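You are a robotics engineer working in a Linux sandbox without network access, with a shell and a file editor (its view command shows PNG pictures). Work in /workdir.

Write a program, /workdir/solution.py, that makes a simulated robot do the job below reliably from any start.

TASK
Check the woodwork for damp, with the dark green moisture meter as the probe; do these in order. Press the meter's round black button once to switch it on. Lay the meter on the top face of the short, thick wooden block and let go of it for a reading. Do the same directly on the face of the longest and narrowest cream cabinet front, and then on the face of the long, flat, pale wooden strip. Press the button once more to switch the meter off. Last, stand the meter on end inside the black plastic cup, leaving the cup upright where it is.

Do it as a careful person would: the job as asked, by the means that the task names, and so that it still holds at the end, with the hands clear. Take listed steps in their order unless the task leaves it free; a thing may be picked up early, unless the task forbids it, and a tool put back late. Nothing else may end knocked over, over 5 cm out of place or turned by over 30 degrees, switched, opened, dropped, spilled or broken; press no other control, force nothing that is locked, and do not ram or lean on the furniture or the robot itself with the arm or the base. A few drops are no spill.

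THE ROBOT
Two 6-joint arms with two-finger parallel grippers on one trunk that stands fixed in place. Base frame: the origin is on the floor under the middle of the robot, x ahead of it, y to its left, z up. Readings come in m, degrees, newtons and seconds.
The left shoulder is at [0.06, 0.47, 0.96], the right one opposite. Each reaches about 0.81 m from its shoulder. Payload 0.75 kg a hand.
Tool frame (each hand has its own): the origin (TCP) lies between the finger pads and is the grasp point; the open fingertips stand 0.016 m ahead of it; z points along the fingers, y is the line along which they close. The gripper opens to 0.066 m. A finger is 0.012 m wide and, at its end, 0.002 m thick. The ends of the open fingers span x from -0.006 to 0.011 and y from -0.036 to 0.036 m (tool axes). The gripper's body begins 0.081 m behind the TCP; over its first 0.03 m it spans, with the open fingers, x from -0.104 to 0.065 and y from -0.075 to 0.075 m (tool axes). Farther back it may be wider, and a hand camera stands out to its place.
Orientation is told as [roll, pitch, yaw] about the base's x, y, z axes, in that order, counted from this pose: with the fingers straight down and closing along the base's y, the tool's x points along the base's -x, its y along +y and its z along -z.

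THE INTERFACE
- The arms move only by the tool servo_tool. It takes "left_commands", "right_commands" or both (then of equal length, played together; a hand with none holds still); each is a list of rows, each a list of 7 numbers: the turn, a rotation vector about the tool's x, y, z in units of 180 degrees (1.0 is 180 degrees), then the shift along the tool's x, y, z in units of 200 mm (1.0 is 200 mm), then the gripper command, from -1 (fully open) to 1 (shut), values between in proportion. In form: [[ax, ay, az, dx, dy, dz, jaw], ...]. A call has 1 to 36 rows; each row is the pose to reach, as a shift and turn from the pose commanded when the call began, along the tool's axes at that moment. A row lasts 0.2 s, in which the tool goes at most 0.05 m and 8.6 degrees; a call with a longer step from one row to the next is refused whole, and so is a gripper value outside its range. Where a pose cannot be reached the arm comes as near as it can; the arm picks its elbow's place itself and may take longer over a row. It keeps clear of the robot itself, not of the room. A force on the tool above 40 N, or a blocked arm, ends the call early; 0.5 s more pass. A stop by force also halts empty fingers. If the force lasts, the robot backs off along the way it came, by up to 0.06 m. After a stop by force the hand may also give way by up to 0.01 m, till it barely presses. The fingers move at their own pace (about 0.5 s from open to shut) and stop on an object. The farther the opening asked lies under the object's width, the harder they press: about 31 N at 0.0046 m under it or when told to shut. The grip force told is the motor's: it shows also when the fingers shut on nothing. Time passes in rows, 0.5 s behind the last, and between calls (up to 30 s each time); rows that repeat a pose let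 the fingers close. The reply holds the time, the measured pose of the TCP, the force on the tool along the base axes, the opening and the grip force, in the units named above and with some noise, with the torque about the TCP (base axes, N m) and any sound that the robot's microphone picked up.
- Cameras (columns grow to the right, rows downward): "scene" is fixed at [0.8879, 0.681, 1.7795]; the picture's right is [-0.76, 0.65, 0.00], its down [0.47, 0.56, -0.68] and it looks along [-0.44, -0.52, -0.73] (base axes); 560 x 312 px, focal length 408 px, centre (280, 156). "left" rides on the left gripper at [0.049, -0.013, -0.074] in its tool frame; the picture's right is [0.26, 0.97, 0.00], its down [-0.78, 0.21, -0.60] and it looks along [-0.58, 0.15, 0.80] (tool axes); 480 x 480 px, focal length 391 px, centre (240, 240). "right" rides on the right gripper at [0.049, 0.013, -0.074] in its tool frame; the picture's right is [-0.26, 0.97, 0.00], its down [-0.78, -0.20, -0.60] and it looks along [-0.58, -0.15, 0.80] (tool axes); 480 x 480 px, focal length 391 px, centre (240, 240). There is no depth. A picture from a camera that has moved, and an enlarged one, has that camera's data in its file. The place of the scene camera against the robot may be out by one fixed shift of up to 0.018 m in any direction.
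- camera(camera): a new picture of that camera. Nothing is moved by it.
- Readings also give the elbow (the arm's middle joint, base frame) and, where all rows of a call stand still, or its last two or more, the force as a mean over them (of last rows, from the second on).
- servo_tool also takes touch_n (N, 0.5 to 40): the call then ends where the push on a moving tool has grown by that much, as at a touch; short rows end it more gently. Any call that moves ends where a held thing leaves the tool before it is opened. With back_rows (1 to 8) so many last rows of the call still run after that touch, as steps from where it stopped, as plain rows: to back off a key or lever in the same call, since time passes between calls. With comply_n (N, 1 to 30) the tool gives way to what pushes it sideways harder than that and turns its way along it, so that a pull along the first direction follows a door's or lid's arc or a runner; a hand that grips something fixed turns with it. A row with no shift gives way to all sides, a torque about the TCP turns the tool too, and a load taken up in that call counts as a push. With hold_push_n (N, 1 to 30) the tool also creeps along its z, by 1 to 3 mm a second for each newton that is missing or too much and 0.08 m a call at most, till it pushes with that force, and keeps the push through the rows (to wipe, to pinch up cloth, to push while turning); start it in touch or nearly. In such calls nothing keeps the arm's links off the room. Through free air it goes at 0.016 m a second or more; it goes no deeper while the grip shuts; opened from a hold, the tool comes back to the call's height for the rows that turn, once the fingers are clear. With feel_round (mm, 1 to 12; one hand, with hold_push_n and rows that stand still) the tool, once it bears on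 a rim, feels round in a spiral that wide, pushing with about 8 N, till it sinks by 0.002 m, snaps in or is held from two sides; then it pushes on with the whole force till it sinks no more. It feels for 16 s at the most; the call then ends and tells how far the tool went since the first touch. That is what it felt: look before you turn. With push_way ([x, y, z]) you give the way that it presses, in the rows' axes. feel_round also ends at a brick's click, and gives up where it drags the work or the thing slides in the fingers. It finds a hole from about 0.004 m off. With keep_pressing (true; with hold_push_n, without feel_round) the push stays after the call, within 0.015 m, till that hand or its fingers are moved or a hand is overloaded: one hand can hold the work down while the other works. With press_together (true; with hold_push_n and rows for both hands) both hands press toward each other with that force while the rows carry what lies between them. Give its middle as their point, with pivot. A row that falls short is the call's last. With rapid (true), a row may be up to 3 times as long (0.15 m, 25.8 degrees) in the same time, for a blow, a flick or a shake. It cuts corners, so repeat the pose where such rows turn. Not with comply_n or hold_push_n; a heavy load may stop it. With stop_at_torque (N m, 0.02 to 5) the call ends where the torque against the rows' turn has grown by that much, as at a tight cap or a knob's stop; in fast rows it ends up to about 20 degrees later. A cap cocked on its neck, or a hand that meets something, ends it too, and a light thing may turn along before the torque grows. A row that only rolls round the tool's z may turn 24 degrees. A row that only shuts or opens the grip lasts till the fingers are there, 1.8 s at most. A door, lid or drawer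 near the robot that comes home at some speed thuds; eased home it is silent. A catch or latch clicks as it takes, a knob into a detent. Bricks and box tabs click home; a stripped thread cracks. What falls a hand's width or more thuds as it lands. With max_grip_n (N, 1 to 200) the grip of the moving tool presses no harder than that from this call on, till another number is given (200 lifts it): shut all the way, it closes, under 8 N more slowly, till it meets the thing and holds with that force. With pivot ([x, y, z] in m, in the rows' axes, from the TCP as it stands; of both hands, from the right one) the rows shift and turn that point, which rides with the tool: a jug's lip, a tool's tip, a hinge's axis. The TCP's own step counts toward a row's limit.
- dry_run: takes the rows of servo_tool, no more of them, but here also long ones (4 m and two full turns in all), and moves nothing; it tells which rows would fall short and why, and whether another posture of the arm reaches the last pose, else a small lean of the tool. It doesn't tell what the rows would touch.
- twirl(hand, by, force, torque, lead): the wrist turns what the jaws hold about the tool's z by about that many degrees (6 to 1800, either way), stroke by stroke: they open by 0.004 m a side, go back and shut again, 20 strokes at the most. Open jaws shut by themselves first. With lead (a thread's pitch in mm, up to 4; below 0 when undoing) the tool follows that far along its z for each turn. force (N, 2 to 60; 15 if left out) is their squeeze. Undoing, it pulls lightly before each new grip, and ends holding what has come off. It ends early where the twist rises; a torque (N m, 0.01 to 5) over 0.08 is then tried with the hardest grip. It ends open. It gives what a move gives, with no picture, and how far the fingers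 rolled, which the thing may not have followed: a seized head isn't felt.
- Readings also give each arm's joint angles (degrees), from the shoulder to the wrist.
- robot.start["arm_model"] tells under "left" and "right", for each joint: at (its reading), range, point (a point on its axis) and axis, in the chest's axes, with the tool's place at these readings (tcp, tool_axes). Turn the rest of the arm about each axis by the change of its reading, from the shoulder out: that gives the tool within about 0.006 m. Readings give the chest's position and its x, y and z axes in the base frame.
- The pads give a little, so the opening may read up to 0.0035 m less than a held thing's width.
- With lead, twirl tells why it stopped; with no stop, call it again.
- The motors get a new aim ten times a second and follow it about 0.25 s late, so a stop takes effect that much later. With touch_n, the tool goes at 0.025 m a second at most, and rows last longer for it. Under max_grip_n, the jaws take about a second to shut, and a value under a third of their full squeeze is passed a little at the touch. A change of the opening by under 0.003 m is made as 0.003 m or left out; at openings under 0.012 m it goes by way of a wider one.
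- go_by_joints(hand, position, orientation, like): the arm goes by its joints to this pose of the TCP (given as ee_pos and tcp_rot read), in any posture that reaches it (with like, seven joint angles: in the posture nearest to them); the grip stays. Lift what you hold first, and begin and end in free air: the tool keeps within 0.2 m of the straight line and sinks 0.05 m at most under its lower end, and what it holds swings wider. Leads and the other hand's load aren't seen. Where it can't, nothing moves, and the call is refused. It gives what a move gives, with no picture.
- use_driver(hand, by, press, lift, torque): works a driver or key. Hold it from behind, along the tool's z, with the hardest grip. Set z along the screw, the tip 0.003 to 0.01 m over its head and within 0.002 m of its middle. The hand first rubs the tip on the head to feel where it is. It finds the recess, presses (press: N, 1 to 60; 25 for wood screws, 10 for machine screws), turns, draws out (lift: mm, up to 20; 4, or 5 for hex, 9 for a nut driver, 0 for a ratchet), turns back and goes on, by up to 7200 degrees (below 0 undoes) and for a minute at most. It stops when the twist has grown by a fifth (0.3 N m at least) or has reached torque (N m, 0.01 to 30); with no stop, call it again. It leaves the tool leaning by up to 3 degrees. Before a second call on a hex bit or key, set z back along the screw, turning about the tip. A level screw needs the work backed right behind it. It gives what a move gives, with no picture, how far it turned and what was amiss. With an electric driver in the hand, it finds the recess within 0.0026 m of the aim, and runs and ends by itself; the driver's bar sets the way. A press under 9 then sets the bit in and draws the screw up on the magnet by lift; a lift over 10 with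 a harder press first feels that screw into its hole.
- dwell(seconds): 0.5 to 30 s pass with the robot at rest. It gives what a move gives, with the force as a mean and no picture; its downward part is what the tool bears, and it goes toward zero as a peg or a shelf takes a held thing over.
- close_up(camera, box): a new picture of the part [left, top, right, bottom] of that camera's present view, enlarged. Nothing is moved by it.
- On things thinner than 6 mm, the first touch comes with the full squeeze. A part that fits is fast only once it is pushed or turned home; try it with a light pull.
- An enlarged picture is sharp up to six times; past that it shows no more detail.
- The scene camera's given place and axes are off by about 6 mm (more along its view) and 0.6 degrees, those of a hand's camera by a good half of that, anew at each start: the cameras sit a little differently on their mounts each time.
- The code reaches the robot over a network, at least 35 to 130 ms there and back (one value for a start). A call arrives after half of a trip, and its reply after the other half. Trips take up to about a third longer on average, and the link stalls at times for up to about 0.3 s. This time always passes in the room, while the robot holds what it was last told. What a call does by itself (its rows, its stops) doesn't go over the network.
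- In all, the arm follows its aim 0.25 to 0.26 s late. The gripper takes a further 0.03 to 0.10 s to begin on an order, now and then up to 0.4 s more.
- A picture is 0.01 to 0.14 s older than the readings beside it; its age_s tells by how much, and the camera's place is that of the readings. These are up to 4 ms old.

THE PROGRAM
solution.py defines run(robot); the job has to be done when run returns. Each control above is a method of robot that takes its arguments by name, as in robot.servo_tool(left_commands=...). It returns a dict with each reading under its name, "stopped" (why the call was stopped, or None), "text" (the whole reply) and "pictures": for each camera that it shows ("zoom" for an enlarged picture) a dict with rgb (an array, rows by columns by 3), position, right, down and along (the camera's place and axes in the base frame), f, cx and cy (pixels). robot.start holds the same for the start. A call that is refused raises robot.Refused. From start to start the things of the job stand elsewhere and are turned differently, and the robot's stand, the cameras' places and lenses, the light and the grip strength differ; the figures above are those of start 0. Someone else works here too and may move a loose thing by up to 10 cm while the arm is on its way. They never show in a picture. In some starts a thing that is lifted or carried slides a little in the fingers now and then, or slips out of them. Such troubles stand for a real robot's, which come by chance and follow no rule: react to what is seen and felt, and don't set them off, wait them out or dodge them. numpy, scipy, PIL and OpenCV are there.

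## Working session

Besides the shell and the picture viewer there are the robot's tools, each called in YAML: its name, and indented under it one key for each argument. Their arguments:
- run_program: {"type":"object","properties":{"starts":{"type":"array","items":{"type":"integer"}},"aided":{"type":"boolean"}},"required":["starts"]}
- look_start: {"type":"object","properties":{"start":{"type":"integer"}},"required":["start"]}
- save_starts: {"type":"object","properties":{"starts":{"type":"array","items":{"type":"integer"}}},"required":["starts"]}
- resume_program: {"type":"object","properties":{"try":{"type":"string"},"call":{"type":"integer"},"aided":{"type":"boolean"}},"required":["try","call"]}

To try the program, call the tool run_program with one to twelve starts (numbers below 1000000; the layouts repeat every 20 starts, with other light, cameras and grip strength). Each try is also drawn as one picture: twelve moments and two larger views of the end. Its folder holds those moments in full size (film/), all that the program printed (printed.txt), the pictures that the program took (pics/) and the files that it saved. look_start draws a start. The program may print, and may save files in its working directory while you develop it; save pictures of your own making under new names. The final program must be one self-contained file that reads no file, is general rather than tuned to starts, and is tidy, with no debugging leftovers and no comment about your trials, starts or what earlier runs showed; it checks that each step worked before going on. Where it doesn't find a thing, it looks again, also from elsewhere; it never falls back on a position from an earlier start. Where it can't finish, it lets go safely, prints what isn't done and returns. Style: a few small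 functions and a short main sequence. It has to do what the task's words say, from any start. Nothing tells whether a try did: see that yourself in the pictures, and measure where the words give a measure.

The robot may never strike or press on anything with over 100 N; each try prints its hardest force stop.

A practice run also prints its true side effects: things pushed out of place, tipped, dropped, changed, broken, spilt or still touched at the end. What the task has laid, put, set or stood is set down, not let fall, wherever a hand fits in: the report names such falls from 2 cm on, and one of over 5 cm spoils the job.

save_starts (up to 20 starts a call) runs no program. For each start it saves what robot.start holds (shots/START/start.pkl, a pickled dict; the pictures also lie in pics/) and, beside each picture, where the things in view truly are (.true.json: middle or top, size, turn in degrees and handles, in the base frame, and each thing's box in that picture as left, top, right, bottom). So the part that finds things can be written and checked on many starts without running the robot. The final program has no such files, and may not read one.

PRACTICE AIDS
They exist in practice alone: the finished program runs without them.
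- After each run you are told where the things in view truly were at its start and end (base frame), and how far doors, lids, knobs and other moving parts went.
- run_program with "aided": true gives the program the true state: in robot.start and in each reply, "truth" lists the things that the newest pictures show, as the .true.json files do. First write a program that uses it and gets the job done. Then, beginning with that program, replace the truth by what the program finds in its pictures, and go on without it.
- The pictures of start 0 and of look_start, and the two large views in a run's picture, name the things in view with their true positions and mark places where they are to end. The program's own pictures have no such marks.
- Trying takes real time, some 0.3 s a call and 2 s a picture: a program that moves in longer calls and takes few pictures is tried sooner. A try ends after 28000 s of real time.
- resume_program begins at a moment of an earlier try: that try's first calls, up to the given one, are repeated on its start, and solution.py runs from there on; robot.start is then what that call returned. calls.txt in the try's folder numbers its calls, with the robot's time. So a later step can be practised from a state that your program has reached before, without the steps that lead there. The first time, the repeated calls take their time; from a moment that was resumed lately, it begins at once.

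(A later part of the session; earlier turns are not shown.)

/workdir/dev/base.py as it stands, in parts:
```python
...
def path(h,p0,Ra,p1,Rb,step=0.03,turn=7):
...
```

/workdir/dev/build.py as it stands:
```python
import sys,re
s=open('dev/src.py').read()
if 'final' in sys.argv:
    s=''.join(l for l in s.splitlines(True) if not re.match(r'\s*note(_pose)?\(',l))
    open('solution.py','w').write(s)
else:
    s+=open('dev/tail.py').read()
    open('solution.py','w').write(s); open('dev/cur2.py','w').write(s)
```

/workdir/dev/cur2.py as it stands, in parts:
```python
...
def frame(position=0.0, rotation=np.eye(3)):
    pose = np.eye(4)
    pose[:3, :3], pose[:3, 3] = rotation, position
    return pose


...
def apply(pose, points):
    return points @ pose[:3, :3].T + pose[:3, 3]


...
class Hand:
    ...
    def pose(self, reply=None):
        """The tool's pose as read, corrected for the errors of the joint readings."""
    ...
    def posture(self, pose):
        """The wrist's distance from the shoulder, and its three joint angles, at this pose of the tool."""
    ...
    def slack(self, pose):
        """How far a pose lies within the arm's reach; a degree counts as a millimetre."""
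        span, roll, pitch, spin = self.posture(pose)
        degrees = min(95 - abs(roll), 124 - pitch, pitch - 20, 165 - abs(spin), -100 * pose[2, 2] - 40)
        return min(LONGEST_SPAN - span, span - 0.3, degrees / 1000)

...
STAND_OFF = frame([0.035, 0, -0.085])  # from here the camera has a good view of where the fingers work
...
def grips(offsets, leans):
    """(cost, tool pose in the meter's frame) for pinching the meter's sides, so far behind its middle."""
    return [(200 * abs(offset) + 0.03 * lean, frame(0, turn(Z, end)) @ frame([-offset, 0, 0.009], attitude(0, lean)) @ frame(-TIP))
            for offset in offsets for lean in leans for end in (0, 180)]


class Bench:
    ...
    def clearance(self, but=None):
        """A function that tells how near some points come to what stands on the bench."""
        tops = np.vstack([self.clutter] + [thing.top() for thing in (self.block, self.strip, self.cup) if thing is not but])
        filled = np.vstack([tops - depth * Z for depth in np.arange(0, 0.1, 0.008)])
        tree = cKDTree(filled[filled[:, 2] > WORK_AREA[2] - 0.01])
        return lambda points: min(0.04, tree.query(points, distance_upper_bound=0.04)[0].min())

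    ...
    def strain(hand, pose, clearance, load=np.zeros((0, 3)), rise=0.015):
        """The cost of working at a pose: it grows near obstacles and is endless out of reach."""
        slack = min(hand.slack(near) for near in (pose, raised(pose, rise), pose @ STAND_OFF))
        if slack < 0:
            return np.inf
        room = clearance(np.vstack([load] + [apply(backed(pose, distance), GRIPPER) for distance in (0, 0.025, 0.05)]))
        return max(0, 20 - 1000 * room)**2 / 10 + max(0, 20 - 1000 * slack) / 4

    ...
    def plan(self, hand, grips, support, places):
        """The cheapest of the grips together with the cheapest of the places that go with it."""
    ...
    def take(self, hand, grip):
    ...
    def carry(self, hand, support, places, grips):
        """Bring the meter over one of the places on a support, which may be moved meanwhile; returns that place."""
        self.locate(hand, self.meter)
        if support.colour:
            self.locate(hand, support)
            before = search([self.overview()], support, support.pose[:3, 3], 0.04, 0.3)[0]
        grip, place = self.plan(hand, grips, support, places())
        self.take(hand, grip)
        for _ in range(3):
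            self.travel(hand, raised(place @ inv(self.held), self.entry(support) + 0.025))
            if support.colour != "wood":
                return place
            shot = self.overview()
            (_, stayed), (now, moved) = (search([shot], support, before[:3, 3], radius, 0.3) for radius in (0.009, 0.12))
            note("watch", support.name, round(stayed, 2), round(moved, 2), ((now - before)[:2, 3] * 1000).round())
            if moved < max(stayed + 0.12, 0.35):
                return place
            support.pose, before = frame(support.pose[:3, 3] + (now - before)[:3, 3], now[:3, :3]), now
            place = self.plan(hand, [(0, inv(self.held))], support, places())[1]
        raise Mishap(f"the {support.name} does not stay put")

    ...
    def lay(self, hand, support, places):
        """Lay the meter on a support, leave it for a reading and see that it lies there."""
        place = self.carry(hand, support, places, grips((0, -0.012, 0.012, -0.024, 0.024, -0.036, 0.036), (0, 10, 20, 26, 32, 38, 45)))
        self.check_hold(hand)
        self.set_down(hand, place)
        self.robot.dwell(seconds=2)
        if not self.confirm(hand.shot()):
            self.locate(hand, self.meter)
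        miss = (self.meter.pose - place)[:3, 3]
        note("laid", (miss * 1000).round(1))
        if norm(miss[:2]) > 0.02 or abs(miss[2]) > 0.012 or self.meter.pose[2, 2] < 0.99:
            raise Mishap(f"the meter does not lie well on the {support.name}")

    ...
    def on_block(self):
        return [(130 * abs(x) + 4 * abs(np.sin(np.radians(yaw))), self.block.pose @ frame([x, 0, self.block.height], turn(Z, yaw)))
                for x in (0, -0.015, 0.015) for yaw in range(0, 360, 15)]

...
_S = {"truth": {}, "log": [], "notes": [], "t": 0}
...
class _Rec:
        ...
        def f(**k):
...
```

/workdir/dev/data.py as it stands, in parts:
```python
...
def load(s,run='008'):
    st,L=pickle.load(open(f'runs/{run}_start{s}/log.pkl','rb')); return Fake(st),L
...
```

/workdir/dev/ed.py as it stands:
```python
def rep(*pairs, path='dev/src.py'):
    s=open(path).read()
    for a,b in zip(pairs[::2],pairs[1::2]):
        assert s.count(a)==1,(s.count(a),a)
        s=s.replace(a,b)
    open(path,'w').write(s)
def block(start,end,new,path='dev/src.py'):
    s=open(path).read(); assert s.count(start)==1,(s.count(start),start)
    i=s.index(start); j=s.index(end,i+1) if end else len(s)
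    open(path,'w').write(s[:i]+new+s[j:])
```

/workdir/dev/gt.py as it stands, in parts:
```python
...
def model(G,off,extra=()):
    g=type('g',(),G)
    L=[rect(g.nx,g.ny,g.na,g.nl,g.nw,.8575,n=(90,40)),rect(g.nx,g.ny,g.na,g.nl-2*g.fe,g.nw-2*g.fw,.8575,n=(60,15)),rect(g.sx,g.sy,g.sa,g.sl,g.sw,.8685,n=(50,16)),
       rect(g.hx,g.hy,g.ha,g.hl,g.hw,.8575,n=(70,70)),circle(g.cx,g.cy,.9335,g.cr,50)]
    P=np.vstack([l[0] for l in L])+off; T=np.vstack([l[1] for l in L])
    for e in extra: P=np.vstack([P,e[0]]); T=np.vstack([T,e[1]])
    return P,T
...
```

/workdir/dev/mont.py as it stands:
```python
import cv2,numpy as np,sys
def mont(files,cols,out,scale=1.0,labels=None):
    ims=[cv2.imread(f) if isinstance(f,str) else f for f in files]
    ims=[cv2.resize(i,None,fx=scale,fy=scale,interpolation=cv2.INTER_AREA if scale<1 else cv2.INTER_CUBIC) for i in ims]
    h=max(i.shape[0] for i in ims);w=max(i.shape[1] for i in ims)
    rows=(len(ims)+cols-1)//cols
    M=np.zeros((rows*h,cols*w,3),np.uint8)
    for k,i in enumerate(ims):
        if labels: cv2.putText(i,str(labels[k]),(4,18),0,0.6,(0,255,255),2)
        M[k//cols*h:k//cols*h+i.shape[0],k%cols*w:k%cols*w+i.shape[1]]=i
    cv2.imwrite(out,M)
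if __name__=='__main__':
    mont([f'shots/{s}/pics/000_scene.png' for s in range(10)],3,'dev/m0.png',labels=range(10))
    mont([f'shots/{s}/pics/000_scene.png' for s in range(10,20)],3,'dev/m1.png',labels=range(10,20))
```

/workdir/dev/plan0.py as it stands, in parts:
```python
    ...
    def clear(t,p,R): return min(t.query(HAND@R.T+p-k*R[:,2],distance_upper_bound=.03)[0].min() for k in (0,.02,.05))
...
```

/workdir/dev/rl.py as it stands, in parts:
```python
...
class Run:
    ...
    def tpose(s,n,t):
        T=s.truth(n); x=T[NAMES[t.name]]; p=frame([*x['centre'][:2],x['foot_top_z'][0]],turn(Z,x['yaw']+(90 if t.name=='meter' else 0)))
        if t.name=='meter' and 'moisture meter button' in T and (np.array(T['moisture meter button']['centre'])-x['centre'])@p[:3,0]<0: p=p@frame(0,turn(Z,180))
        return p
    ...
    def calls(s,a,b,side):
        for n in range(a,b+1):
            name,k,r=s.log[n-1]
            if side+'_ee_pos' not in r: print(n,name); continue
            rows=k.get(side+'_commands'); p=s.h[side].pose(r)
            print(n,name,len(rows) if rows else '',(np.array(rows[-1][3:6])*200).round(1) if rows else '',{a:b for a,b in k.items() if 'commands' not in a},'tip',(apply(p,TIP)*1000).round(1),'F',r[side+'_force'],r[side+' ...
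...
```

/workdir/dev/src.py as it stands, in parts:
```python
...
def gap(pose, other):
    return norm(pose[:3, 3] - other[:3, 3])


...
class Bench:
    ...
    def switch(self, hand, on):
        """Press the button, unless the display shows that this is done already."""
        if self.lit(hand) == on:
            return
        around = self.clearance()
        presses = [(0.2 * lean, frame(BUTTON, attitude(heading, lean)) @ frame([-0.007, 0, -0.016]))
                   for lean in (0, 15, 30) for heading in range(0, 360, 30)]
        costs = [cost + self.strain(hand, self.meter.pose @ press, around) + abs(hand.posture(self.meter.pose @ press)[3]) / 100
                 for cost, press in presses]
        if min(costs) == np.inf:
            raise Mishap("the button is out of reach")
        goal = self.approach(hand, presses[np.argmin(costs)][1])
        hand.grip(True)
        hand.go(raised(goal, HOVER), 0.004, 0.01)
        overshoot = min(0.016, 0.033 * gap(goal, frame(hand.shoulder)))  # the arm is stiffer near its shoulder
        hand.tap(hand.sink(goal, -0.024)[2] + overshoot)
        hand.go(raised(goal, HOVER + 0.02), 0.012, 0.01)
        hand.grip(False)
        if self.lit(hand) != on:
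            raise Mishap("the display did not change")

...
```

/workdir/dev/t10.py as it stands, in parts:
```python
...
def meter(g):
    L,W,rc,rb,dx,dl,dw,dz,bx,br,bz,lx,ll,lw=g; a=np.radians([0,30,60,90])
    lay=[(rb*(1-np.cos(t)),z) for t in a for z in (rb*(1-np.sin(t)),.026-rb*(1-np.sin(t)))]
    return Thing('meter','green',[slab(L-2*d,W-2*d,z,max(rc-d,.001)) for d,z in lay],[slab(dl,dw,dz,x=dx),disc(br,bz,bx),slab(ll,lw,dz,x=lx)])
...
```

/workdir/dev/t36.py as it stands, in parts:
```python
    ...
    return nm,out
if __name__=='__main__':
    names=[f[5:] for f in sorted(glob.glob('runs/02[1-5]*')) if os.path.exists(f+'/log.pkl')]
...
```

```bash
cd /workdir; python3 - <<'E'
import sys; sys.path.insert(0,'dev')
from rl import *
r=Run('029_start175'); b=r.b; h=b.right
print(h.model['range'])
for t in (b.meter,b.block,b.cup,b.strip): t.pose=r.tpose(70,t)
around=b.clearance(); beside=b.clearance(but=b.block)
for off in (0.036,0.024,0,-0.024):
  for lean in (20,23,26,32,38):
    for c,g in grips((off,),(lean,)):
        p=b.meter.pose@g
        if p[0,2]<0: continue
        pl=sorted((b.strain(h,q@g,beside,apply(q,b.meter.body))+e,i) for i,(e,q) in enumerate(b.on_block()))[0]
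        print(off,lean,np.round(h.posture(p),3),np.round(h.posture(p@STAND_OFF),3),'pick',round(b.strain(h,p,around),1),'place',round(pl[0],1),np.round(h.posture(b.on_block()[pl[1]][1]@g),3))
E
```

```text
[[-175.0, 175.0], [-104.0, 70.0], [0.0, 0.0], [2.0, 178.0], [-175.0, 175.0], [-105.0, 126.0], [-175.0, 175.0]]
0.036 20 [ 0.325 -3.568 31.373  8.158] [ 0.302 -3.285 45.094  8.727] pick 6.9 place 7.8 [ 0.592 -0.575 72.143  1.681]
0.036 23 [ 0.314 -4.825 27.109  9.481] [ 0.286 -4.308 40.878  9.918] pick inf place 5.0 [ 0.581 -0.705 64.72   1.803]
0.036 26 [ 0.302 -6.609 22.77  11.343] [ 0.271 -5.641 36.574 11.445] pick inf place 2.7 [ 0.576 -9.823 61.486 22.838]
0.036 32 [  0.28  -13.921  13.911  18.849] [ 0.239 -9.954 27.667 16.239] pick inf place 0.0 [  0.569 -13.192  53.179  25.297]
0.036 38 [  0.259 -46.928   5.675  52.106] [  0.208 -19.673  18.406  26.603] pick inf place 0.7 [  0.55  -18.932  42.486  30.901]
0.024 20 [ 0.336 -3.375 31.988  7.78 ] [ 0.311 -3.143 44.895  8.335] pick 10.0 place inf [ 0.622 -6.24  84.709 17.982]
0.024 23 [ 0.325 -4.548 27.682  9.011] [ 0.296 -4.121 40.57   9.461] pick inf place 7.9 [ 0.593 -0.669 68.967  1.71 ]
0.024 26 [ 0.314 -6.205 23.302 10.735] [ 0.28  -5.401 36.153 10.912] pick inf place 5.1 [ 0.582 -0.812 61.452  1.85 ]
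0.024 32 [  0.292 -12.895  14.362  17.595] [ 0.249 -9.58  27.006 15.519] pick inf place 1.2 [ 0.574 -0.836 52.112  1.569]
0.024 38 [  0.27  -42.256   5.881  47.177] [  0.218 -19.307  17.477  25.815] pick inf place 0.0 [  0.561 -17.798  44.607  29.211]
0 20 [ 0.359 -3.018 33.42   7.092] [ 0.331 -2.879 44.813  7.627] pick 31.2 place inf [ 0.644 -6.018 84.158 17.359]
0 23 [ 0.347 -4.038 29.034  8.153] [ 0.316 -3.772 40.295  8.637] pick 32.9 place inf [ 0.633 -7.037 81.195 17.782]
0 26 [ 0.336 -5.458 24.581  9.623] [ 0.3   -4.945 35.685  9.945] pick 32.4 place inf [ 0.623 -8.106 78.187 18.272]
0 32 [  0.314 -10.997  15.496  15.29 ] [ 0.269 -8.834 26.137 14.172] pick inf place 5.5 [ 0.583 -1.045 54.94   1.97 ]
0 38 [  0.293 -33.205   6.615  37.67 ] [  0.238 -18.343  16.182  24.133] pick inf place 1.8 [ 0.577 -1.062 45.583  1.715]
-0.024 20 [ 0.381 -2.701 35.108  6.482] [ 0.352 -2.638 45.116  7.005] pick 7.2 place inf [ 0.666 -5.81  83.645 16.777]
-0.024 23 [ 0.37  -3.585 30.645  7.394] [ 0.336 -3.451 40.432  7.91 ] pick 15.9 place inf [ 0.656 -6.795 80.667 17.184]
-0.024 26 [ 0.359 -4.798 26.123  8.642] [ 0.32  -4.52  35.658  9.086] pick 28.9 place inf [ 0.645 -7.826 77.645 17.657]
-0.024 32 [ 0.337 -9.341 16.911 13.282] [ 0.289 -8.089 25.791 12.925] pick inf place inf [  0.625 -10.068  71.471  18.833]
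-0.024 38 [  0.316 -25.585   7.741  29.658] [  0.259 -17.067  15.517  22.265] pick inf place 6.0 [ 0.586 -1.312 48.609  2.128]
```

```bash
cd /workdir; python3 - <<'E'
import sys; sys.path.insert(0,'dev')
from ed import *
rep('span - 0.3, degrees','span - 0.27, degrees')
rep('grips((0, -0.012, 0.012, -0.024, 0.024, -0.036, 0.036), (0, 10, 20, 26, 32, 38, 45))','grips((0, -0.012, 0.012, -0.024, 0.024, -0.036, 0.036), range(0, 46, 5))')
E
python3 dev/build.py; cat > dev/t38.py <<'E'
import sys; sys.path.insert(0,'dev')
from rl import *
from multiprocessing import Pool
def job(nm):
    r=Run(nm); b=r.b; h=b.right; out=[]
    for d in ([0,0,0],[.008,0,0],[.02,0,0]):
        for t in (b.meter,b.block,b.cup,b.strip): t.pose=r.tpose(55,t)
        b.block.pose=frame(d)@b.block.pose; b.meter.pose=frame(-np.array(d)/2-[0,0,.004])@b.meter.pose
        cur2._S['notes'].clear(); t0=time.time()
        try: b.plan(h,grips((0, -0.012, 0.012, -0.024, 0.024, -0.036, 0.036), range(0, 46, 5)),b.block,b.on_block()); out.append(cur2._S['notes'][-1][24:].split(' posture')[0].replace('0.009]','').replace('-0. ','').replace(' 0. ','')[:26]+f' {time.time()-t0:.1f}s')
        except Mishap: out.append('NONE')
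    return nm,out
if __name__=='__main__':
    D={int(f.split('start')[1])%20:f[5:] for f in sorted(glob.glob('runs/025*')+glob.glob('runs/029*'))}
    for nm,o in Pool(2).map(job,[D[k] for k in sorted(D)]): print(nm[4:],' | '.join(o))
E
python3 dev/t38.py
```

```text
start180 2.9 lean 40 tip [0.       0.2s | 3.2 lean 35 tip [0.       0.2s | 3.8 lean 35 tip [0.       0.2s
start181 4.2 lean 25 tip [0.       0.1s | 5.4 lean 25 tip [0.       0.1s | 9.5 lean 20 tip [0.       0.2s
start162 14.3 lean 25 tip [-0.036   0.4s | 14.4 lean 35 tip [-0.024   0.4s | 14.5 lean 35 tip [-0.024   0.4s
start163 24.9 lean 40 tip [ 0.036   0.4s | 22.7 lean 35 tip [ 0.036   0.4s | 20.4 lean 40 tip [ 0.024   0.3s
start164 25.9 lean 30 tip [-0.012   0.5s | 27.5 lean 30 tip [-0.012   0.5s | 30.9 lean 35 tip [-0.036   0.6s
start165 20.2 lean 30 tip [-0.036   0.3s | 32.7 lean 25 tip [-0.012   0.3s | 39.7 lean 20 tip [ 0.036   0.3s
start166 17.1 lean 30 tip [0.       0.3s | 21.6 lean 30 tip [0.       0.3s | 20.0 lean 30 tip [ 0.036   0.4s
start167 7.3 lean 20 tip [0.       0.3s | 7.4 lean 25 tip [0.       0.3s | 8.7 lean 25 tip [0.       0.4s
start168 17.0 lean 35 tip [0.       2.0s | 15.3 lean 25 tip [ 0.012   1.7s | 15.5 lean 30 tip [ 0.024   1.7s
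start169 12.4 lean 30 tip [0.       0.3s | 14.3 lean 30 tip [0.       0.3s | 21.4 lean 25 tip [ 0.036   0.4s
start170 37.7 lean 40 tip [ 0.036   0.9s | 39.4 lean 40 tip [ 0.036   0.9s | 35.6 lean 45 tip [ 0.036   0.9s
start171 5.0 lean 20 tip [0.       0.3s | 6.1 lean 20 tip [0.       0.3s | 9.0 lean 20 tip [0.       0.4s
start172 27.8 lean 25 tip [-0.036   0.4s | 34.2 lean 25 tip [-0.024   0.4s | 48.5 lean 25 tip [-0.024   0.4s
start173 3.8 lean 45 tip [0.       0.3s | 4.6 lean 45 tip [0.       0.3s | 7.0 lean 45 tip [-0.012    0.3s
start174 3.3 lean 20 tip [0.       0.3s | 3.3 lean 20 tip [0.       0.3s | 4.0 lean 25 tip [0.       0.4s
start175 24.3 lean 25 tip [ 0.036   0.3s | 24.0 lean 25 tip [ 0.036   0.3s | NONE
start176 6.1 lean 40 tip [0.       0.3s | 7.7 lean 40 tip [0.       0.4s | 7.5 lean 45 tip [0.       0.4s
start177 8.5 lean 25 tip [-0.024    0.6s | 7.7 lean 45 tip [0.       0.4s | 9.9 lean 45 tip [0.       0.6s
start178 3.5 lean 15 tip [0.       0.3s | 4.6 lean 20 tip [0.       0.4s | 4.6 lean 20 tip [0.       0.3s
start179 17.5 lean 45 tip [ 0.024   0.8s | 19.2 lean 45 tip [ 0.024   0.8s | 29.8 lean 40 tip [ 0.036   0.7s
```

```bash
cd /workdir; python3 - <<'E'
import sys; sys.path.insert(0,'dev')
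from ed import *
rep('''        grip, place = self.plan(hand, grips, support, places())
        self.take(hand, grip)
        for _ in range(3):''','''        try:
            grip, place = self.plan(hand, grips, support, places())
        except Mishap:
            if support is not self.front:  # on the front's frame the meter can be taken in more ways
                self.lay(hand, self.front, self.on_frame)
            raise
        self.take(hand, grip)
        for _ in range(3):''')
E
python3 dev/build.py; grep -l "display did not" runs/0*/notes.txt; cat > dev/t39.py <<'E'
import sys; sys.path.insert(0,'dev')
from rl import *
rows=[]
for f in sorted(glob.glob('runs/02[4-59]*')+glob.glob('runs/03*')):
    start,log,cal,_=pickle.load(open(f+'/log.pkl','rb')); k=0
    for n,(name,kw,o) in enumerate(log):
        c=kw.get('right_commands')
        if c and len(c)>3 and c[-3]==c[-4] and c[-1][-1]>0 and c[-1][5]<0 and norm(c[-1][3:6])>0:
            k+=1; p=np.array(log[n-1][2]['right_ee_pos'])
            rows.append((f[5:],k,round(norm(c[-3][3:6])*200),round(norm(p-[.06,-.47,.96]),2),o.get('heard'),'STOP' if o['stopped'] else ''))
import collections
print(collections.Counter((r[4],r[5]) for r in rows))
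for r in rows:
    if r[5] or r[4]!='click' or r[1]>2: print(r)
print(sorted((r[3],r[2]) for r in rows if r[3]<.45))
E
python3 dev/t39.py; python3 - <<'E'
import sys; sys.path.insert(0,'dev')
from rl import *
r=Run('025_start166'); r.calls(54,61,'right'); r.calls(72,79,'right')
E
grep -n "display" runs/025_start166/notes.txt
```

```text
runs/012_start59/notes.txt
runs/013_start42/notes.txt
runs/013_start55/notes.txt
runs/018_start77/notes.txt
runs/025_start166/notes.txt
Counter({('click', ''): 67, ('click', 'STOP'): 2, (None, ''): 1})
('024_start147', 2, 18, np.float64(0.61), None, '')
('025_start166', 1, 33, np.float64(0.36), 'click', 'STOP')
('025_start166', 3, 38, np.float64(0.61), 'click', '')
('029_start180', 1, 35, np.float64(0.45), 'click', 'STOP')
[(np.float64(0.36), 33), (np.float64(0.36), 33), (np.float64(0.37), 31), (np.float64(0.37), 32), (np.float64(0.38), 33), (np.float64(0.39), 32), (np.float64(0.39), 33), (np.float64(0.39), 33), (np.float64(0.39), 33), (np.float64(0.39), 34), (np.float64(0.39), 35), (np.float64(0.41), 34), (np.float64(0.42), 35), (np.float64(0.43), 34), (np.float64(0.43), 34)]
54 camera
55 servo_tool 5 [0. 0. 0.] {} tip [ 364.6 -351.1  986.2] F [-8.9, -5.1, -4.9] 0.0  
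56 servo_tool 7 [-35.5  -2.1  53.8] {} tip [ 395.9 -343.6  933.4] F [-12.9, -4.2, -1.2] 0.0  
57 servo_tool 4 [-3.1 -1.3 11.9] {} tip [ 403.2 -340.9  924.9] F [1.8, 1.6, 7.0] 0.0  
58 servo_tool 4 [ 4.5 -2.4 12. ] {} tip [ 398.6 -343.4  913.3] F [1.3, 1.4, 7.1] 0.0  
59 servo_tool 7 [  1.1   1.7 -56.8] {} tip [ 399.3 -343.7  891.1] F [2.9, 0.3, 0.8] 0.0 stopped in row 5 (right hand): the force on the tool passed its limit  click
60 servo_tool 7 [  1.    1.6 -61.2] {} tip [ 396.1 -344.8  940.7] F [0.4, 0.9, -9.6] 0.0  
61 servo_tool 5 [0. 0. 0.] {} tip [ 396.7 -344.6  941.8] F [-0.3, 0.9, -8.5] 0.066  
72 camera
73 servo_tool 5 [0. 0. 0.] {} tip [ 364.4 -352.2  980.9] F [12.4, 5.2, 1.6] 0.0  
74 servo_tool 6 [-34.   -1.7  47.2] {} tip [ 392.  -346.3  939.4] F [-13.2, -4.5, -2.0] 0.0  
75 servo_tool 1 [-5.1 -0.2  6.4] {} tip [ 396.5 -344.5  932.7] F [-13.1, -3.5, -1.6] 0.0  
76 servo_tool 4 [-0.4 -1.1 12. ] {} tip [ 402.  -342.3  925. ] F [0.8, 2.1, 5.6] 0.0  
77 servo_tool 4 [ 5.5 -2.  12. ] {} tip [ 396.9 -344.8  913.5] F [3.0, 1.7, 6.1] 0.0  
78 servo_tool 7 [  1.2   1.7 -57.4] {} tip [ 393.4 -346.8  953.6] F [-0.1, 0.9, -8.6] 0.0  click
79 servo_tool 5 [0. 0. 0.] {} tip [ 393.3 -347.1  955.6] F [1.6, 1.2, -7.6] 0.0657  
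22:[51 110s] display 0.95
29:[64 132s] display 0.96
30:[64 132s] MISHAP the display did not change
33:[69 139s] display 0.96
39:[82 158s] display 0.07
93:[229 388s] display 0.07
99:[243 414s] display 0.96
```

```bash
cd /workdir; python3 - <<'E'
import sys; sys.path.insert(0,'dev')
from ed import *
rep('0.033 * gap(goal','0.03 * gap(goal')
E
python3 dev/build.py; cp dev/src.py dev/src_030.py
```

```text
(no output)
```

run_program:
  starts: [182,183,184,185,186,187,188,189,190,191,192,195]
  aided: true

```text
start 182: the program ran to its end; ended at 454 s after 277 calls; force stops 0; side effects: none; picture: runs/030_start182/film.png
truly, at the start (base frame, m): moisture meter button middle [0.598, -0.352, 0.889], slid to -0.0 (shut 0.0, open 0.004); moisture meter middle [0.584, -0.352, 0.871], turned 89.0 degrees; glued corner block middle [0.731, -0.353, 0.877], turned -73.0 degrees; narrow cabinet front middle [0.405, 0.128, 0.848], turned 88.0 degrees; maple stile middle [0.418, -0.02, 0.859], turned 89.0 degrees; black plastic cup middle [0.555, -0.229, 0.887], turned 90.0 degrees; right hinge arm middle [0.316, -0.389, 0.89], turned to -0.0 degrees (shut 0.0, open 80.0); short cabinet front middle [0.471, 0.042, 0.829], turned 89.0 degrees
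truly, at the end (base frame, m): moisture meter button middle [0.538, -0.229, 0.889], slid to -0.0 (shut 0.0, open 0.004); moisture meter middle [0.556, -0.232, 0.903], turned -99.0 degrees; glued corner block middle [0.731, -0.353, 0.877], turned -73.0 degrees; narrow cabinet front middle [0.405, 0.128, 0.848], turned 88.0 degrees; maple stile middle [0.418, -0.02, 0.859], turned 89.0 degrees; black plastic cup middle [0.556, -0.232, 0.887], turned 89.0 degrees; right hinge arm middle [0.316, -0.389, 0.89], turned to -0.0 degrees (shut 0.0, open 80.0); left hinge arm middle [0.32, -0.77, 0.89], turned to -0.0 degrees (shut 0.0, open 80.0); hinged cabinet front middle [0.553, -0.585, 0.85], turned 91.0 degrees; plain cabinet front middle [0.526, -0.605, 0.829], turned 89.0 degrees
truly, parts that move: moisture meter button slides from 0 (shut) to 4 (open) mm: -0 at the start, -0 to -0 on the way, -0 at the end; right hinge arm turns from 0 (shut) to 80 (open) degrees: -0 at the start, -0 to -0 on the way, -0 at the end; left hinge arm turns from 0 (shut) to 80 (open) degrees: -0 at the start, -0 to -0 on the way, -0 at the end

start 183: the program ran to its end; ended at 509 s after 311 calls; force stops 0; side effects: none; picture: runs/030_start183/film.png
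truly, at the start (base frame, m): moisture meter button middle [0.606, -0.287, 0.889], slid to -0.0 (shut 0.0, open 0.004); moisture meter middle [0.62, -0.289, 0.871], turned -97.0 degrees; glued corner block middle [0.73, -0.3, 0.877], turned -94.0 degrees; narrow cabinet front middle [0.455, 0.178, 0.848], turned 88.0 degrees; maple stile middle [0.468, 0.03, 0.859], turned 89.0 degrees; black plastic cup middle [0.605, -0.179, 0.887], turned 90.0 degrees; right hinge arm middle [0.366, -0.339, 0.89], turned to -0.0 degrees (shut 0.0, open 80.0); short cabinet front middle [0.521, 0.092, 0.829], turned 89.0 degrees
truly, at the end (base frame, m): moisture meter button middle [0.594, -0.195, 0.917], slid to -0.0 (shut 0.0, open 0.004); moisture meter middle [0.603, -0.179, 0.903], turned 150.0 degrees; glued corner block middle [0.73, -0.3, 0.877], turned -94.0 degrees; narrow cabinet front middle [0.455, 0.178, 0.848], turned 88.0 degrees; maple stile middle [0.468, 0.03, 0.859], turned 89.0 degrees; black plastic cup middle [0.603, -0.179, 0.887], turned 90.0 degrees; right hinge arm middle [0.366, -0.339, 0.89], turned to -0.0 degrees (shut 0.0, open 80.0); left hinge arm middle [0.37, -0.72, 0.89], turned to -0.0 degrees (shut 0.0, open 80.0)
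truly, parts that move: moisture meter button slides from 0 (shut) to 4 (open) mm: -0 at the start, -0 to -0 on the way, -0 at the end; right hinge arm turns from 0 (shut) to 80 (open) degrees: -0 at the start, -0 to -0 on the way, -0 at the end; left hinge arm turns from 0 (shut) to 80 (open) degrees: -0 at the start, -0 to -0 on the way, -0 at the end
[202 339s] MISHAP the meter slipped from the fingers

start 184: the program ran to its end; ended at 453 s after 281 calls; force stops 0; side effects: none; picture: runs/030_start184/film.png
truly, at the start (base frame, m): moisture meter button middle [0.596, -0.361, 0.889], slid to -0.0 (shut 0.0, open 0.004); moisture meter middle [0.582, -0.356, 0.871], turned 70.0 degrees; glued corner block middle [0.727, -0.327, 0.877], turned 4.0 degrees; narrow cabinet front middle [0.405, 0.128, 0.848], turned 88.0 degrees; maple stile middle [0.418, -0.019, 0.859], turned 89.0 degrees; black plastic cup middle [0.555, -0.228, 0.887], turned 90.0 degrees; right hinge arm middle [0.317, -0.389, 0.89], turned to -0.0 degrees (shut 0.0, open 80.0); hinged cabinet front middle [0.553, -0.585, 0.85], turned 91.0 degrees
truly, at the end (base frame, m): moisture meter button middle [0.546, -0.219, 0.889], slid to -0.0 (shut 0.0, open 0.004); moisture meter middle [0.56, -0.231, 0.903], turned -130.0 degrees; glued corner block middle [0.727, -0.327, 0.877], turned 4.0 degrees; narrow cabinet front middle [0.405, 0.128, 0.848], turned 88.0 degrees; maple stile middle [0.418, -0.019, 0.859], turned 89.0 degrees; black plastic cup middle [0.56, -0.231, 0.887], turned 89.0 degrees; right hinge arm middle [0.317, -0.389, 0.89], turned to -0.0 degrees (shut 0.0, open 80.0); left hinge arm middle [0.321, -0.77, 0.89], turned to -0.0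 degrees (shut 0.0, open 80.0); hinged cabinet front middle [0.553, -0.585, 0.85], turned 91.0 degrees; plain cabinet front middle [0.526, -0.605, 0.829], turned 89.0 degrees
truly, parts that move: moisture meter button slides from 0 (shut) to 4 (open) mm: -0 at the start, -0 to -0 on the way, -0 at the end; right hinge arm turns from 0 (shut) to 80 (open) degrees: -0 at the start, -0 to -0 on the way, -0 at the end; left hinge arm turns from 0 (shut) to 80 (open) degrees: -0 at the start, -0 to -0 on the way, -0 at the end

start 185: the program ran to its end; ended at 451 s after 275 calls; force stops 1, the hardest at 40 N; side effects: none; picture: runs/030_start185/film.png
truly, at the start (base frame, m): moisture meter button middle [0.443, -0.235, 0.889], slid to -0.0 (shut 0.0, open 0.004); moisture meter middle [0.456, -0.229, 0.871], turned -65.0 degrees; glued corner block middle [0.663, -0.247, 0.877], turned 124.0 degrees; narrow cabinet front middle [0.455, 0.228, 0.848], turned 88.0 degrees; maple stile middle [0.468, 0.08, 0.859], turned 89.0 degrees; black plastic cup middle [0.605, -0.129, 0.887], turned 90.0 degrees; right hinge arm middle [0.366, -0.289, 0.89], turned to -0.0 degrees (shut 0.0, open 80.0); short cabinet front middle [0.521, 0.142, 0.829], turned 89.0 degrees
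truly, at the end (base frame, m): moisture meter button middle [0.588, -0.129, 0.917], slid to -0.0 (shut 0.0, open 0.004); moisture meter middle [0.606, -0.129, 0.903], turned 90.0 degrees; glued corner block middle [0.663, -0.247, 0.877], turned 124.0 degrees; narrow cabinet front middle [0.455, 0.228, 0.848], turned 88.0 degrees; maple stile middle [0.468, 0.08, 0.859], turned 89.0 degrees; black plastic cup middle [0.606, -0.128, 0.887], turned 90.0 degrees; right hinge arm middle [0.366, -0.289, 0.89], turned to -0.0 degrees (shut 0.0, open 80.0); left hinge arm middle [0.37, -0.67, 0.89], turned to -0.0 degrees (shut 0.0, open 80.0)
truly, parts that move: moisture meter button slides from 0 (shut) to 4 (open) mm: -0 at the start, -0 to 4 on the way, -0 at the end; right hinge arm turns from 0 (shut) to 80 (open) degrees: -0 at the start, -0 to -0 on the way, -0 at the end; left hinge arm turns from 0 (shut) to 80 (open) degrees: -0 at the start, -0 to -0 on the way, -0 at the end

start 186: the program ran to its end; ended at 495 s after 297 calls; force stops 0; side effects: none; picture: runs/030_start186/film.png
truly, at the start (base frame, m): moisture meter button middle [0.394, -0.344, 0.889], slid to -0.0 (shut 0.0, open 0.004); moisture meter middle [0.404, -0.354, 0.871], turned -136.0 degrees; glued corner block middle [0.723, -0.318, 0.877], turned 152.0 degrees; narrow cabinet front middle [0.405, 0.128, 0.848], turned 88.0 degrees; maple stile middle [0.418, -0.02, 0.859], turned 89.0 degrees; black plastic cup middle [0.555, -0.229, 0.887], turned 90.0 degrees; right hinge arm middle [0.316, -0.389, 0.89], turned to -0.0 degrees (shut 0.0, open 80.0)
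truly, at the end (base frame, m): moisture meter button middle [0.543, -0.244, 0.917], slid to -0.0 (shut 0.0, open 0.004); moisture meter middle [0.552, -0.228, 0.903], turned 150.0 degrees; glued corner block middle [0.723, -0.318, 0.877], turned 152.0 degrees; narrow cabinet front middle [0.405, 0.128, 0.848], turned 88.0 degrees; maple stile middle [0.418, -0.02, 0.859], turned 89.0 degrees; black plastic cup middle [0.553, -0.228, 0.887], turned 91.0 degrees; right hinge arm middle [0.316, -0.389, 0.89], turned to -0.0 degrees (shut 0.0, open 80.0); left hinge arm middle [0.32, -0.77, 0.89], turned to -0.0 degrees (shut 0.0, open 80.0); hinged cabinet front middle [0.553, -0.585, 0.85], turned 91.0 degrees; plain cabinet front middle [0.526, -0.605, 0.829], turned 89.0 degrees
truly, parts that move: moisture meter button slides from 0 (shut) to 4 (open) mm: -0 at the start, -0 to -0 on the way, -0 at the end; right hinge arm turns from 0 (shut) to 80 (open) degrees: -0 at the start, -0 to -0 on the way, -0 at the end; left hinge arm turns from 0 (shut) to 80 (open) degrees: -0 at the start, -0 to -0 on the way, -0 at the end
[83 159s] MISHAP the meter slipped from the fingers

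start 187: the program ran to its end; ended at 468 s after 273 calls; force stops 0; side effects: none; picture: runs/030_start187/film.png
truly, at the start (base frame, m): moisture meter button middle [0.465, -0.211, 0.889], slid to -0.0 (shut 0.0, open 0.004); moisture meter middle [0.466, -0.225, 0.871], turned -176.0 degrees; glued corner block middle [0.646, -0.255, 0.877], turned 87.0 degrees; narrow cabinet front middle [0.405, 0.228, 0.848], turned 88.0 degrees; maple stile middle [0.418, 0.08, 0.859], turned 89.0 degrees; black plastic cup middle [0.555, -0.129, 0.887], turned 90.0 degrees; right hinge arm middle [0.316, -0.289, 0.89], turned to -0.0 degrees (shut 0.0, open 80.0); short cabinet front middle [0.471, 0.142, 0.829], turned 89.0 degrees
truly, at the end (base frame, m): moisture meter button middle [0.537, -0.127, 0.889], slid to -0.0 (shut 0.0, open 0.004); moisture meter middle [0.554, -0.133, 0.903], turned -110.0 degrees; glued corner block middle [0.646, -0.255, 0.877], turned 87.0 degrees; narrow cabinet front middle [0.405, 0.228, 0.848], turned 88.0 degrees; maple stile middle [0.418, 0.08, 0.859], turned 89.0 degrees; black plastic cup middle [0.554, -0.132, 0.887], turned 90.0 degrees; right hinge arm middle [0.316, -0.289, 0.89], turned to -0.0 degrees (shut 0.0, open 80.0); left hinge arm middle [0.32, -0.67, 0.89], turned to -0.0 degrees (shut 0.0, open 80.0); plain cabinet front middle [0.526, -0.505, 0.829], turned 89.0 degrees; hinged cabinet front middle [0.553, -0.485, 0.85], turned 91.0 degrees
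truly, parts that move: moisture meter button slides from 0 (shut) to 4 (open) mm: -0 at the start, -0 to -0 on the way, -0 at the end; right hinge arm turns from 0 (shut) to 80 (open) degrees: -0 at the start, -0 to -0 on the way, -0 at the end; left hinge arm turns from 0 (shut) to 80 (open) degrees: -0 at the start, -0 to -0 on the way, -0 at the end

start 188: the program ran to its end; ended at 463 s after 278 calls; force stops 0; side effects: none; picture: runs/030_start188/film.png
truly, at the start (base frame, m): moisture meter button middle [0.399, -0.315, 0.89], slid to -0.0 (shut 0.0, open 0.004); moisture meter middle [0.39, -0.327, 0.873], turned 142.0 degrees; glued corner block middle [0.646, -0.375, 0.877], turned 161.0 degrees; narrow cabinet front middle [0.405, 0.128, 0.848], turned 88.0 degrees; maple stile middle [0.418, -0.02, 0.859], turned 89.0 degrees; black plastic cup middle [0.555, -0.229, 0.887], turned 90.0 degrees; right hinge arm middle [0.316, -0.389, 0.89], turned to -0.0 degrees (shut 0.0, open 80.0); hinged cabinet front middle [0.553, -0.585, 0.85], turned 91.0 degrees; plain cabinet front middle [0.526, -0.605, 0.829], turned 89.0 degrees
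truly, at the end (base frame, m): moisture meter button middle [0.546, -0.215, 0.917], slid to -0.0 (shut 0.0, open 0.004); moisture meter middle [0.558, -0.229, 0.903], turned 40.0 degrees; glued corner block middle [0.646, -0.375, 0.877], turned 161.0 degrees; narrow cabinet front middle [0.405, 0.128, 0.848], turned 88.0 degrees; maple stile middle [0.417, -0.019, 0.859], turned 89.0 degrees; black plastic cup middle [0.557, -0.229, 0.887], turned 90.0 degrees; right hinge arm middle [0.316, -0.389, 0.89], turned to -0.0 degrees (shut 0.0, open 80.0); left hinge arm middle [0.32, -0.77, 0.89], turned to -0.0 degrees (shut 0.0, open 80.0); hinged cabinet front middle [0.553, -0.585, 0.85], turned 91.0 degrees; plain cabinet front middle [0.526, -0.605, 0.829], turned 89.0 degrees
truly, parts that move: moisture meter button slides from 0 (shut) to 4 (open) mm: -0 at the start, -0 to -0 on the way, -0 at the end; right hinge arm turns from 0 (shut) to 80 (open) degrees: -0 at the start, -0 to -0 on the way, -0 at the end; left hinge arm turns from 0 (shut) to 80 (open) degrees: -0 at the start, -0 to -0 on the way, -0 at the end

start 189: the program ran to its end; ended at 248 s after 137 calls; force stops 0; side effects: none; picture: runs/030_start189/film.png
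truly, at the start (base frame, m): moisture meter button middle [0.452, -0.257, 0.889], slid to -0.0 (shut 0.0, open 0.004); moisture meter middle [0.466, -0.253, 0.871], turned -72.0 degrees; glued corner block middle [0.695, -0.244, 0.877], turned 128.0 degrees; narrow cabinet front middle [0.405, 0.228, 0.848], turned 88.0 degrees; maple stile middle [0.418, 0.08, 0.859], turned 89.0 degrees; black plastic cup middle [0.555, -0.129, 0.887], turned 90.0 degrees; right hinge arm middle [0.316, -0.289, 0.89], turned to -0.0 degrees (shut 0.0, open 80.0); short cabinet front middle [0.471, 0.142, 0.829], turned 89.0 degrees
truly, at the end (base frame, m): moisture meter button middle [0.617, -0.269, 0.907], slid to -0.0 (shut 0.0, open 0.004); moisture meter middle [0.636, -0.261, 0.896], turned -74.0 degrees; glued corner block middle [0.695, -0.244, 0.877], turned 128.0 degrees; narrow cabinet front middle [0.405, 0.228, 0.848], turned 88.0 degrees; maple stile middle [0.418, 0.08, 0.859], turned 89.0 degrees; black plastic cup middle [0.555, -0.129, 0.887], turned 90.0 degrees; right hinge arm middle [0.316, -0.289, 0.89], turned to -0.0 degrees (shut 0.0, open 80.0); left hinge arm middle [0.32, -0.67, 0.89], turned to -0.0 degrees (shut 0.0, open 80.0); plain cabinet front middle [0.526, -0.505, 0.829], turned 89.0 degrees; hinged cabinet front middle [0.553, -0.485, 0.85], turned 91.0 degrees
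truly, parts that move: moisture meter button slides from 0 (shut) to 4 (open) mm: -0 at the start, -0 to -0 on the way, -0 at the end; right hinge arm turns from 0 (shut) to 80 (open) degrees: -0 at the start, -0 to -0 on the way, -0 at the end; left hinge arm turns from 0 (shut) to 80 (open) degrees: -0 at the start, -0 to -0 on the way, -0 at the end
[126 232s] MISHAP the meter is out of reach
[128 236s] MISHAP the meter is out of reach
[130 239s] MISHAP the meter is out of reach
[132 242s] MISHAP the meter is out of reach
[134 244s] MISHAP the meter is out of reach
[136 246s] MISHAP the meter is out of reach
Stopped: the meter is out of reach. Not done: the reading on the block, the reading on the cabinet front, the reading on its panel, the reading on the strip, switching the meter off, standing the meter in the cup.

start 190: the program ran to its end; ended at 457 s after 278 calls; force stops 0; side effects: none; picture: runs/030_start190/film.png
truly, at the start (base frame, m): moisture meter button middle [0.438, -0.228, 0.889], slid to -0.0 (shut 0.0, open 0.004); moisture meter middle [0.452, -0.232, 0.871], turned -108.0 degrees; glued corner block middle [0.744, -0.269, 0.877], turned 25.0 degrees; narrow cabinet front middle [0.455, 0.228, 0.848], turned 88.0 degrees; maple stile middle [0.468, 0.08, 0.859], turned 89.0 degrees; black plastic cup middle [0.605, -0.129, 0.887], turned 90.0 degrees; right hinge arm middle [0.366, -0.289, 0.89], turned to -0.0 degrees (shut 0.0, open 80.0); short cabinet front middle [0.521, 0.142, 0.829], turned 89.0 degrees
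truly, at the end (base frame, m): moisture meter button middle [0.59, -0.128, 0.917], slid to -0.0 (shut 0.0, open 0.004); moisture meter middle [0.608, -0.128, 0.903], turned 91.0 degrees; glued corner block middle [0.744, -0.269, 0.877], turned 25.0 degrees; narrow cabinet front middle [0.455, 0.228, 0.848], turned 88.0 degrees; maple stile middle [0.466, 0.081, 0.859], turned 88.0 degrees; black plastic cup middle [0.607, -0.128, 0.887], turned 90.0 degrees; right hinge arm middle [0.366, -0.289, 0.89], turned to -0.0 degrees (shut 0.0, open 80.0); left hinge arm middle [0.37, -0.67, 0.89], turned to -0.0 degrees (shut 0.0, open 80.0)
truly, parts that move: moisture meter button slides from 0 (shut) to 4 (open) mm: -0 at the start, -0 to -0 on the way, -0 at the end; right hinge arm turns from 0 (shut) to 80 (open) degrees: -0 at the start, -0 to -0 on the way, -0 at the end; left hinge arm turns from 0 (shut) to 80 (open) degrees: -0 at the start, -0 to -0 on the way, -0 at the end

start 191: the program ran to its end; ended at 467 s after 282 calls; force stops 0; side effects: none; picture: runs/030_start191/film.png
truly, at the start (base frame, m): moisture meter button middle [0.523, -0.384, 0.889], slid to -0.0 (shut 0.0, open 0.004); moisture meter middle [0.513, -0.395, 0.871], turned 137.0 degrees; glued corner block middle [0.683, -0.363, 0.877], turned 167.0 degrees; narrow cabinet front middle [0.405, 0.078, 0.848], turned 88.0 degrees; maple stile middle [0.418, -0.07, 0.859], turned 89.0 degrees; black plastic cup middle [0.555, -0.279, 0.887], turned 90.0 degrees; right hinge arm middle [0.316, -0.439, 0.89], turned to -0.0 degrees (shut 0.0, open 80.0)
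truly, at the end (base frame, m): moisture meter button middle [0.544, -0.265, 0.889], slid to -0.0 (shut 0.0, open 0.004); moisture meter middle [0.553, -0.28, 0.903], turned -150.0 degrees; glued corner block middle [0.683, -0.363, 0.877], turned 167.0 degrees; narrow cabinet front middle [0.405, 0.078, 0.848], turned 88.0 degrees; maple stile middle [0.418, -0.07, 0.859], turned 89.0 degrees; black plastic cup middle [0.553, -0.28, 0.887], turned 90.0 degrees; right hinge arm middle [0.316, -0.439, 0.89], turned to -0.0 degrees (shut 0.0, open 80.0); left hinge arm middle [0.32, -0.82, 0.89], turned to -0.0 degrees (shut 0.0, open 80.0)
truly, parts that move: moisture meter button slides from 0 (shut) to 4 (open) mm: -0 at the start, -0 to -0 on the way, -0 at the end; right hinge arm turns from 0 (shut) to 80 (open) degrees: -0 at the start, -0 to -0 on the way, -0 at the end; left hinge arm turns from 0 (shut) to 80 (open) degrees: -0 at the start, -0 to -0 on the way, -0 at the end

start 192: the program ran to its end; ended at 458 s after 276 calls; force stops 0; side effects: none; picture: runs/030_start192/film.png
truly, at the start (base frame, m): moisture meter button middle [0.423, -0.27, 0.889], slid to -0.0 (shut 0.0, open 0.004); moisture meter middle [0.409, -0.273, 0.871], turned 103.0 degrees; glued corner block middle [0.723, -0.332, 0.877], turned 4.0 degrees; narrow cabinet front middle [0.405, 0.178, 0.848], turned 88.0 degrees; maple stile middle [0.418, 0.03, 0.859], turned 89.0 degrees; black plastic cup middle [0.555, -0.179, 0.887], turned 90.0 degrees; right hinge arm middle [0.316, -0.339, 0.89], turned to -0.0 degrees (shut 0.0, open 80.0); short cabinet front middle [0.471, 0.092, 0.829], turned 89.0 degrees; hinged cabinet front middle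 [0.553, -0.535, 0.85], turned 91.0 degrees; left hinge arm middle [0.32, -0.72, 0.89], turned to -0.0 degrees (shut 0.0, open 80.0)
truly, at the end (base frame, m): moisture meter button middle [0.538, -0.172, 0.889], slid to -0.0 (shut 0.0, open 0.004); moisture meter middle [0.554, -0.181, 0.903], turned -119.0 degrees; glued corner block middle [0.723, -0.332, 0.877], turned 4.0 degrees; narrow cabinet front middle [0.405, 0.178, 0.848], turned 88.0 degrees; maple stile middle [0.418, 0.03, 0.859], turned 89.0 degrees; black plastic cup middle [0.554, -0.181, 0.887], turned 89.0 degrees; right hinge arm middle [0.316, -0.339, 0.89], turned to -0.0 degrees (shut 0.0, open 80.0); left hinge arm middle [0.32, -0.72, 0.89], turned to -0.0 degrees (shut 0.0, open 80.0); plain cabinet front middle [0.526, -0.555, 0.829], turned 89.0 degrees; hinged cabinet front middle [0.553, -0.535, 0.85], turned 91.0 degrees
truly, parts that move: moisture meter button slides from 0 (shut) to 4 (open) mm: -0 at the start, -0 to -0 on the way, -0 at the end; right hinge arm turns from 0 (shut) to 80 (open) degrees: -0 at the start, -0 to -0 on the way, -0 at the end; left hinge arm turns from 0 (shut) to 80 (open) degrees: -0 at the start, -0 to -0 on the way, -0 at the end

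start 195: the program ran to its end; ended at 475 s after 277 calls; force stops 0; side effects: none; picture: runs/030_start195/film.png
truly, at the start (base frame, m): moisture meter button middle [0.4, -0.265, 0.889], slid to -0.0 (shut 0.0, open 0.004); moisture meter middle [0.413, -0.258, 0.871], turned -63.0 degrees; glued corner block middle [0.703, -0.21, 0.877], turned -174.0 degrees; narrow cabinet front middle [0.405, 0.228, 0.848], turned 88.0 degrees; maple stile middle [0.418, 0.08, 0.859], turned 89.0 degrees; black plastic cup middle [0.555, -0.129, 0.887], turned 90.0 degrees; right hinge arm middle [0.316, -0.289, 0.89], turned to -0.0 degrees (shut 0.0, open 80.0); short cabinet front middle [0.471, 0.142, 0.829], turned 89.0 degrees
truly, at the end (base frame, m): moisture meter button middle [0.54, -0.128, 0.917], slid to -0.0 (shut 0.0, open 0.004); moisture meter middle [0.558, -0.128, 0.903], turned 90.0 degrees; glued corner block middle [0.703, -0.21, 0.877], turned -174.0 degrees; narrow cabinet front middle [0.405, 0.228, 0.848], turned 88.0 degrees; maple stile middle [0.418, 0.08, 0.859], turned 89.0 degrees; black plastic cup middle [0.556, -0.128, 0.887], turned 90.0 degrees; right hinge arm middle [0.316, -0.289, 0.89], turned to -0.0 degrees (shut 0.0, open 80.0); left hinge arm middle [0.32, -0.67, 0.89], turned to -0.0 degrees (shut 0.0, open 80.0); plain cabinet front middle [0.526, -0.505, 0.829], turned 89.0 degrees; hinged cabinet front middle [0.553, -0.485, 0.85], turned 91.0 degrees
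truly, parts that move: moisture meter button slides from 0 (shut) to 4 (open) mm: -0 at the start, -0 to -0 on the way, -0 at the end; right hinge arm turns from 0 (shut) to 80 (open) degrees: -0 at the start, -0 to -0 on the way, -0 at the end; left hinge arm turns from 0 (shut) to 80 (open) degrees: -0 at the start, -0 to -0 on the way, -0 at the end
```

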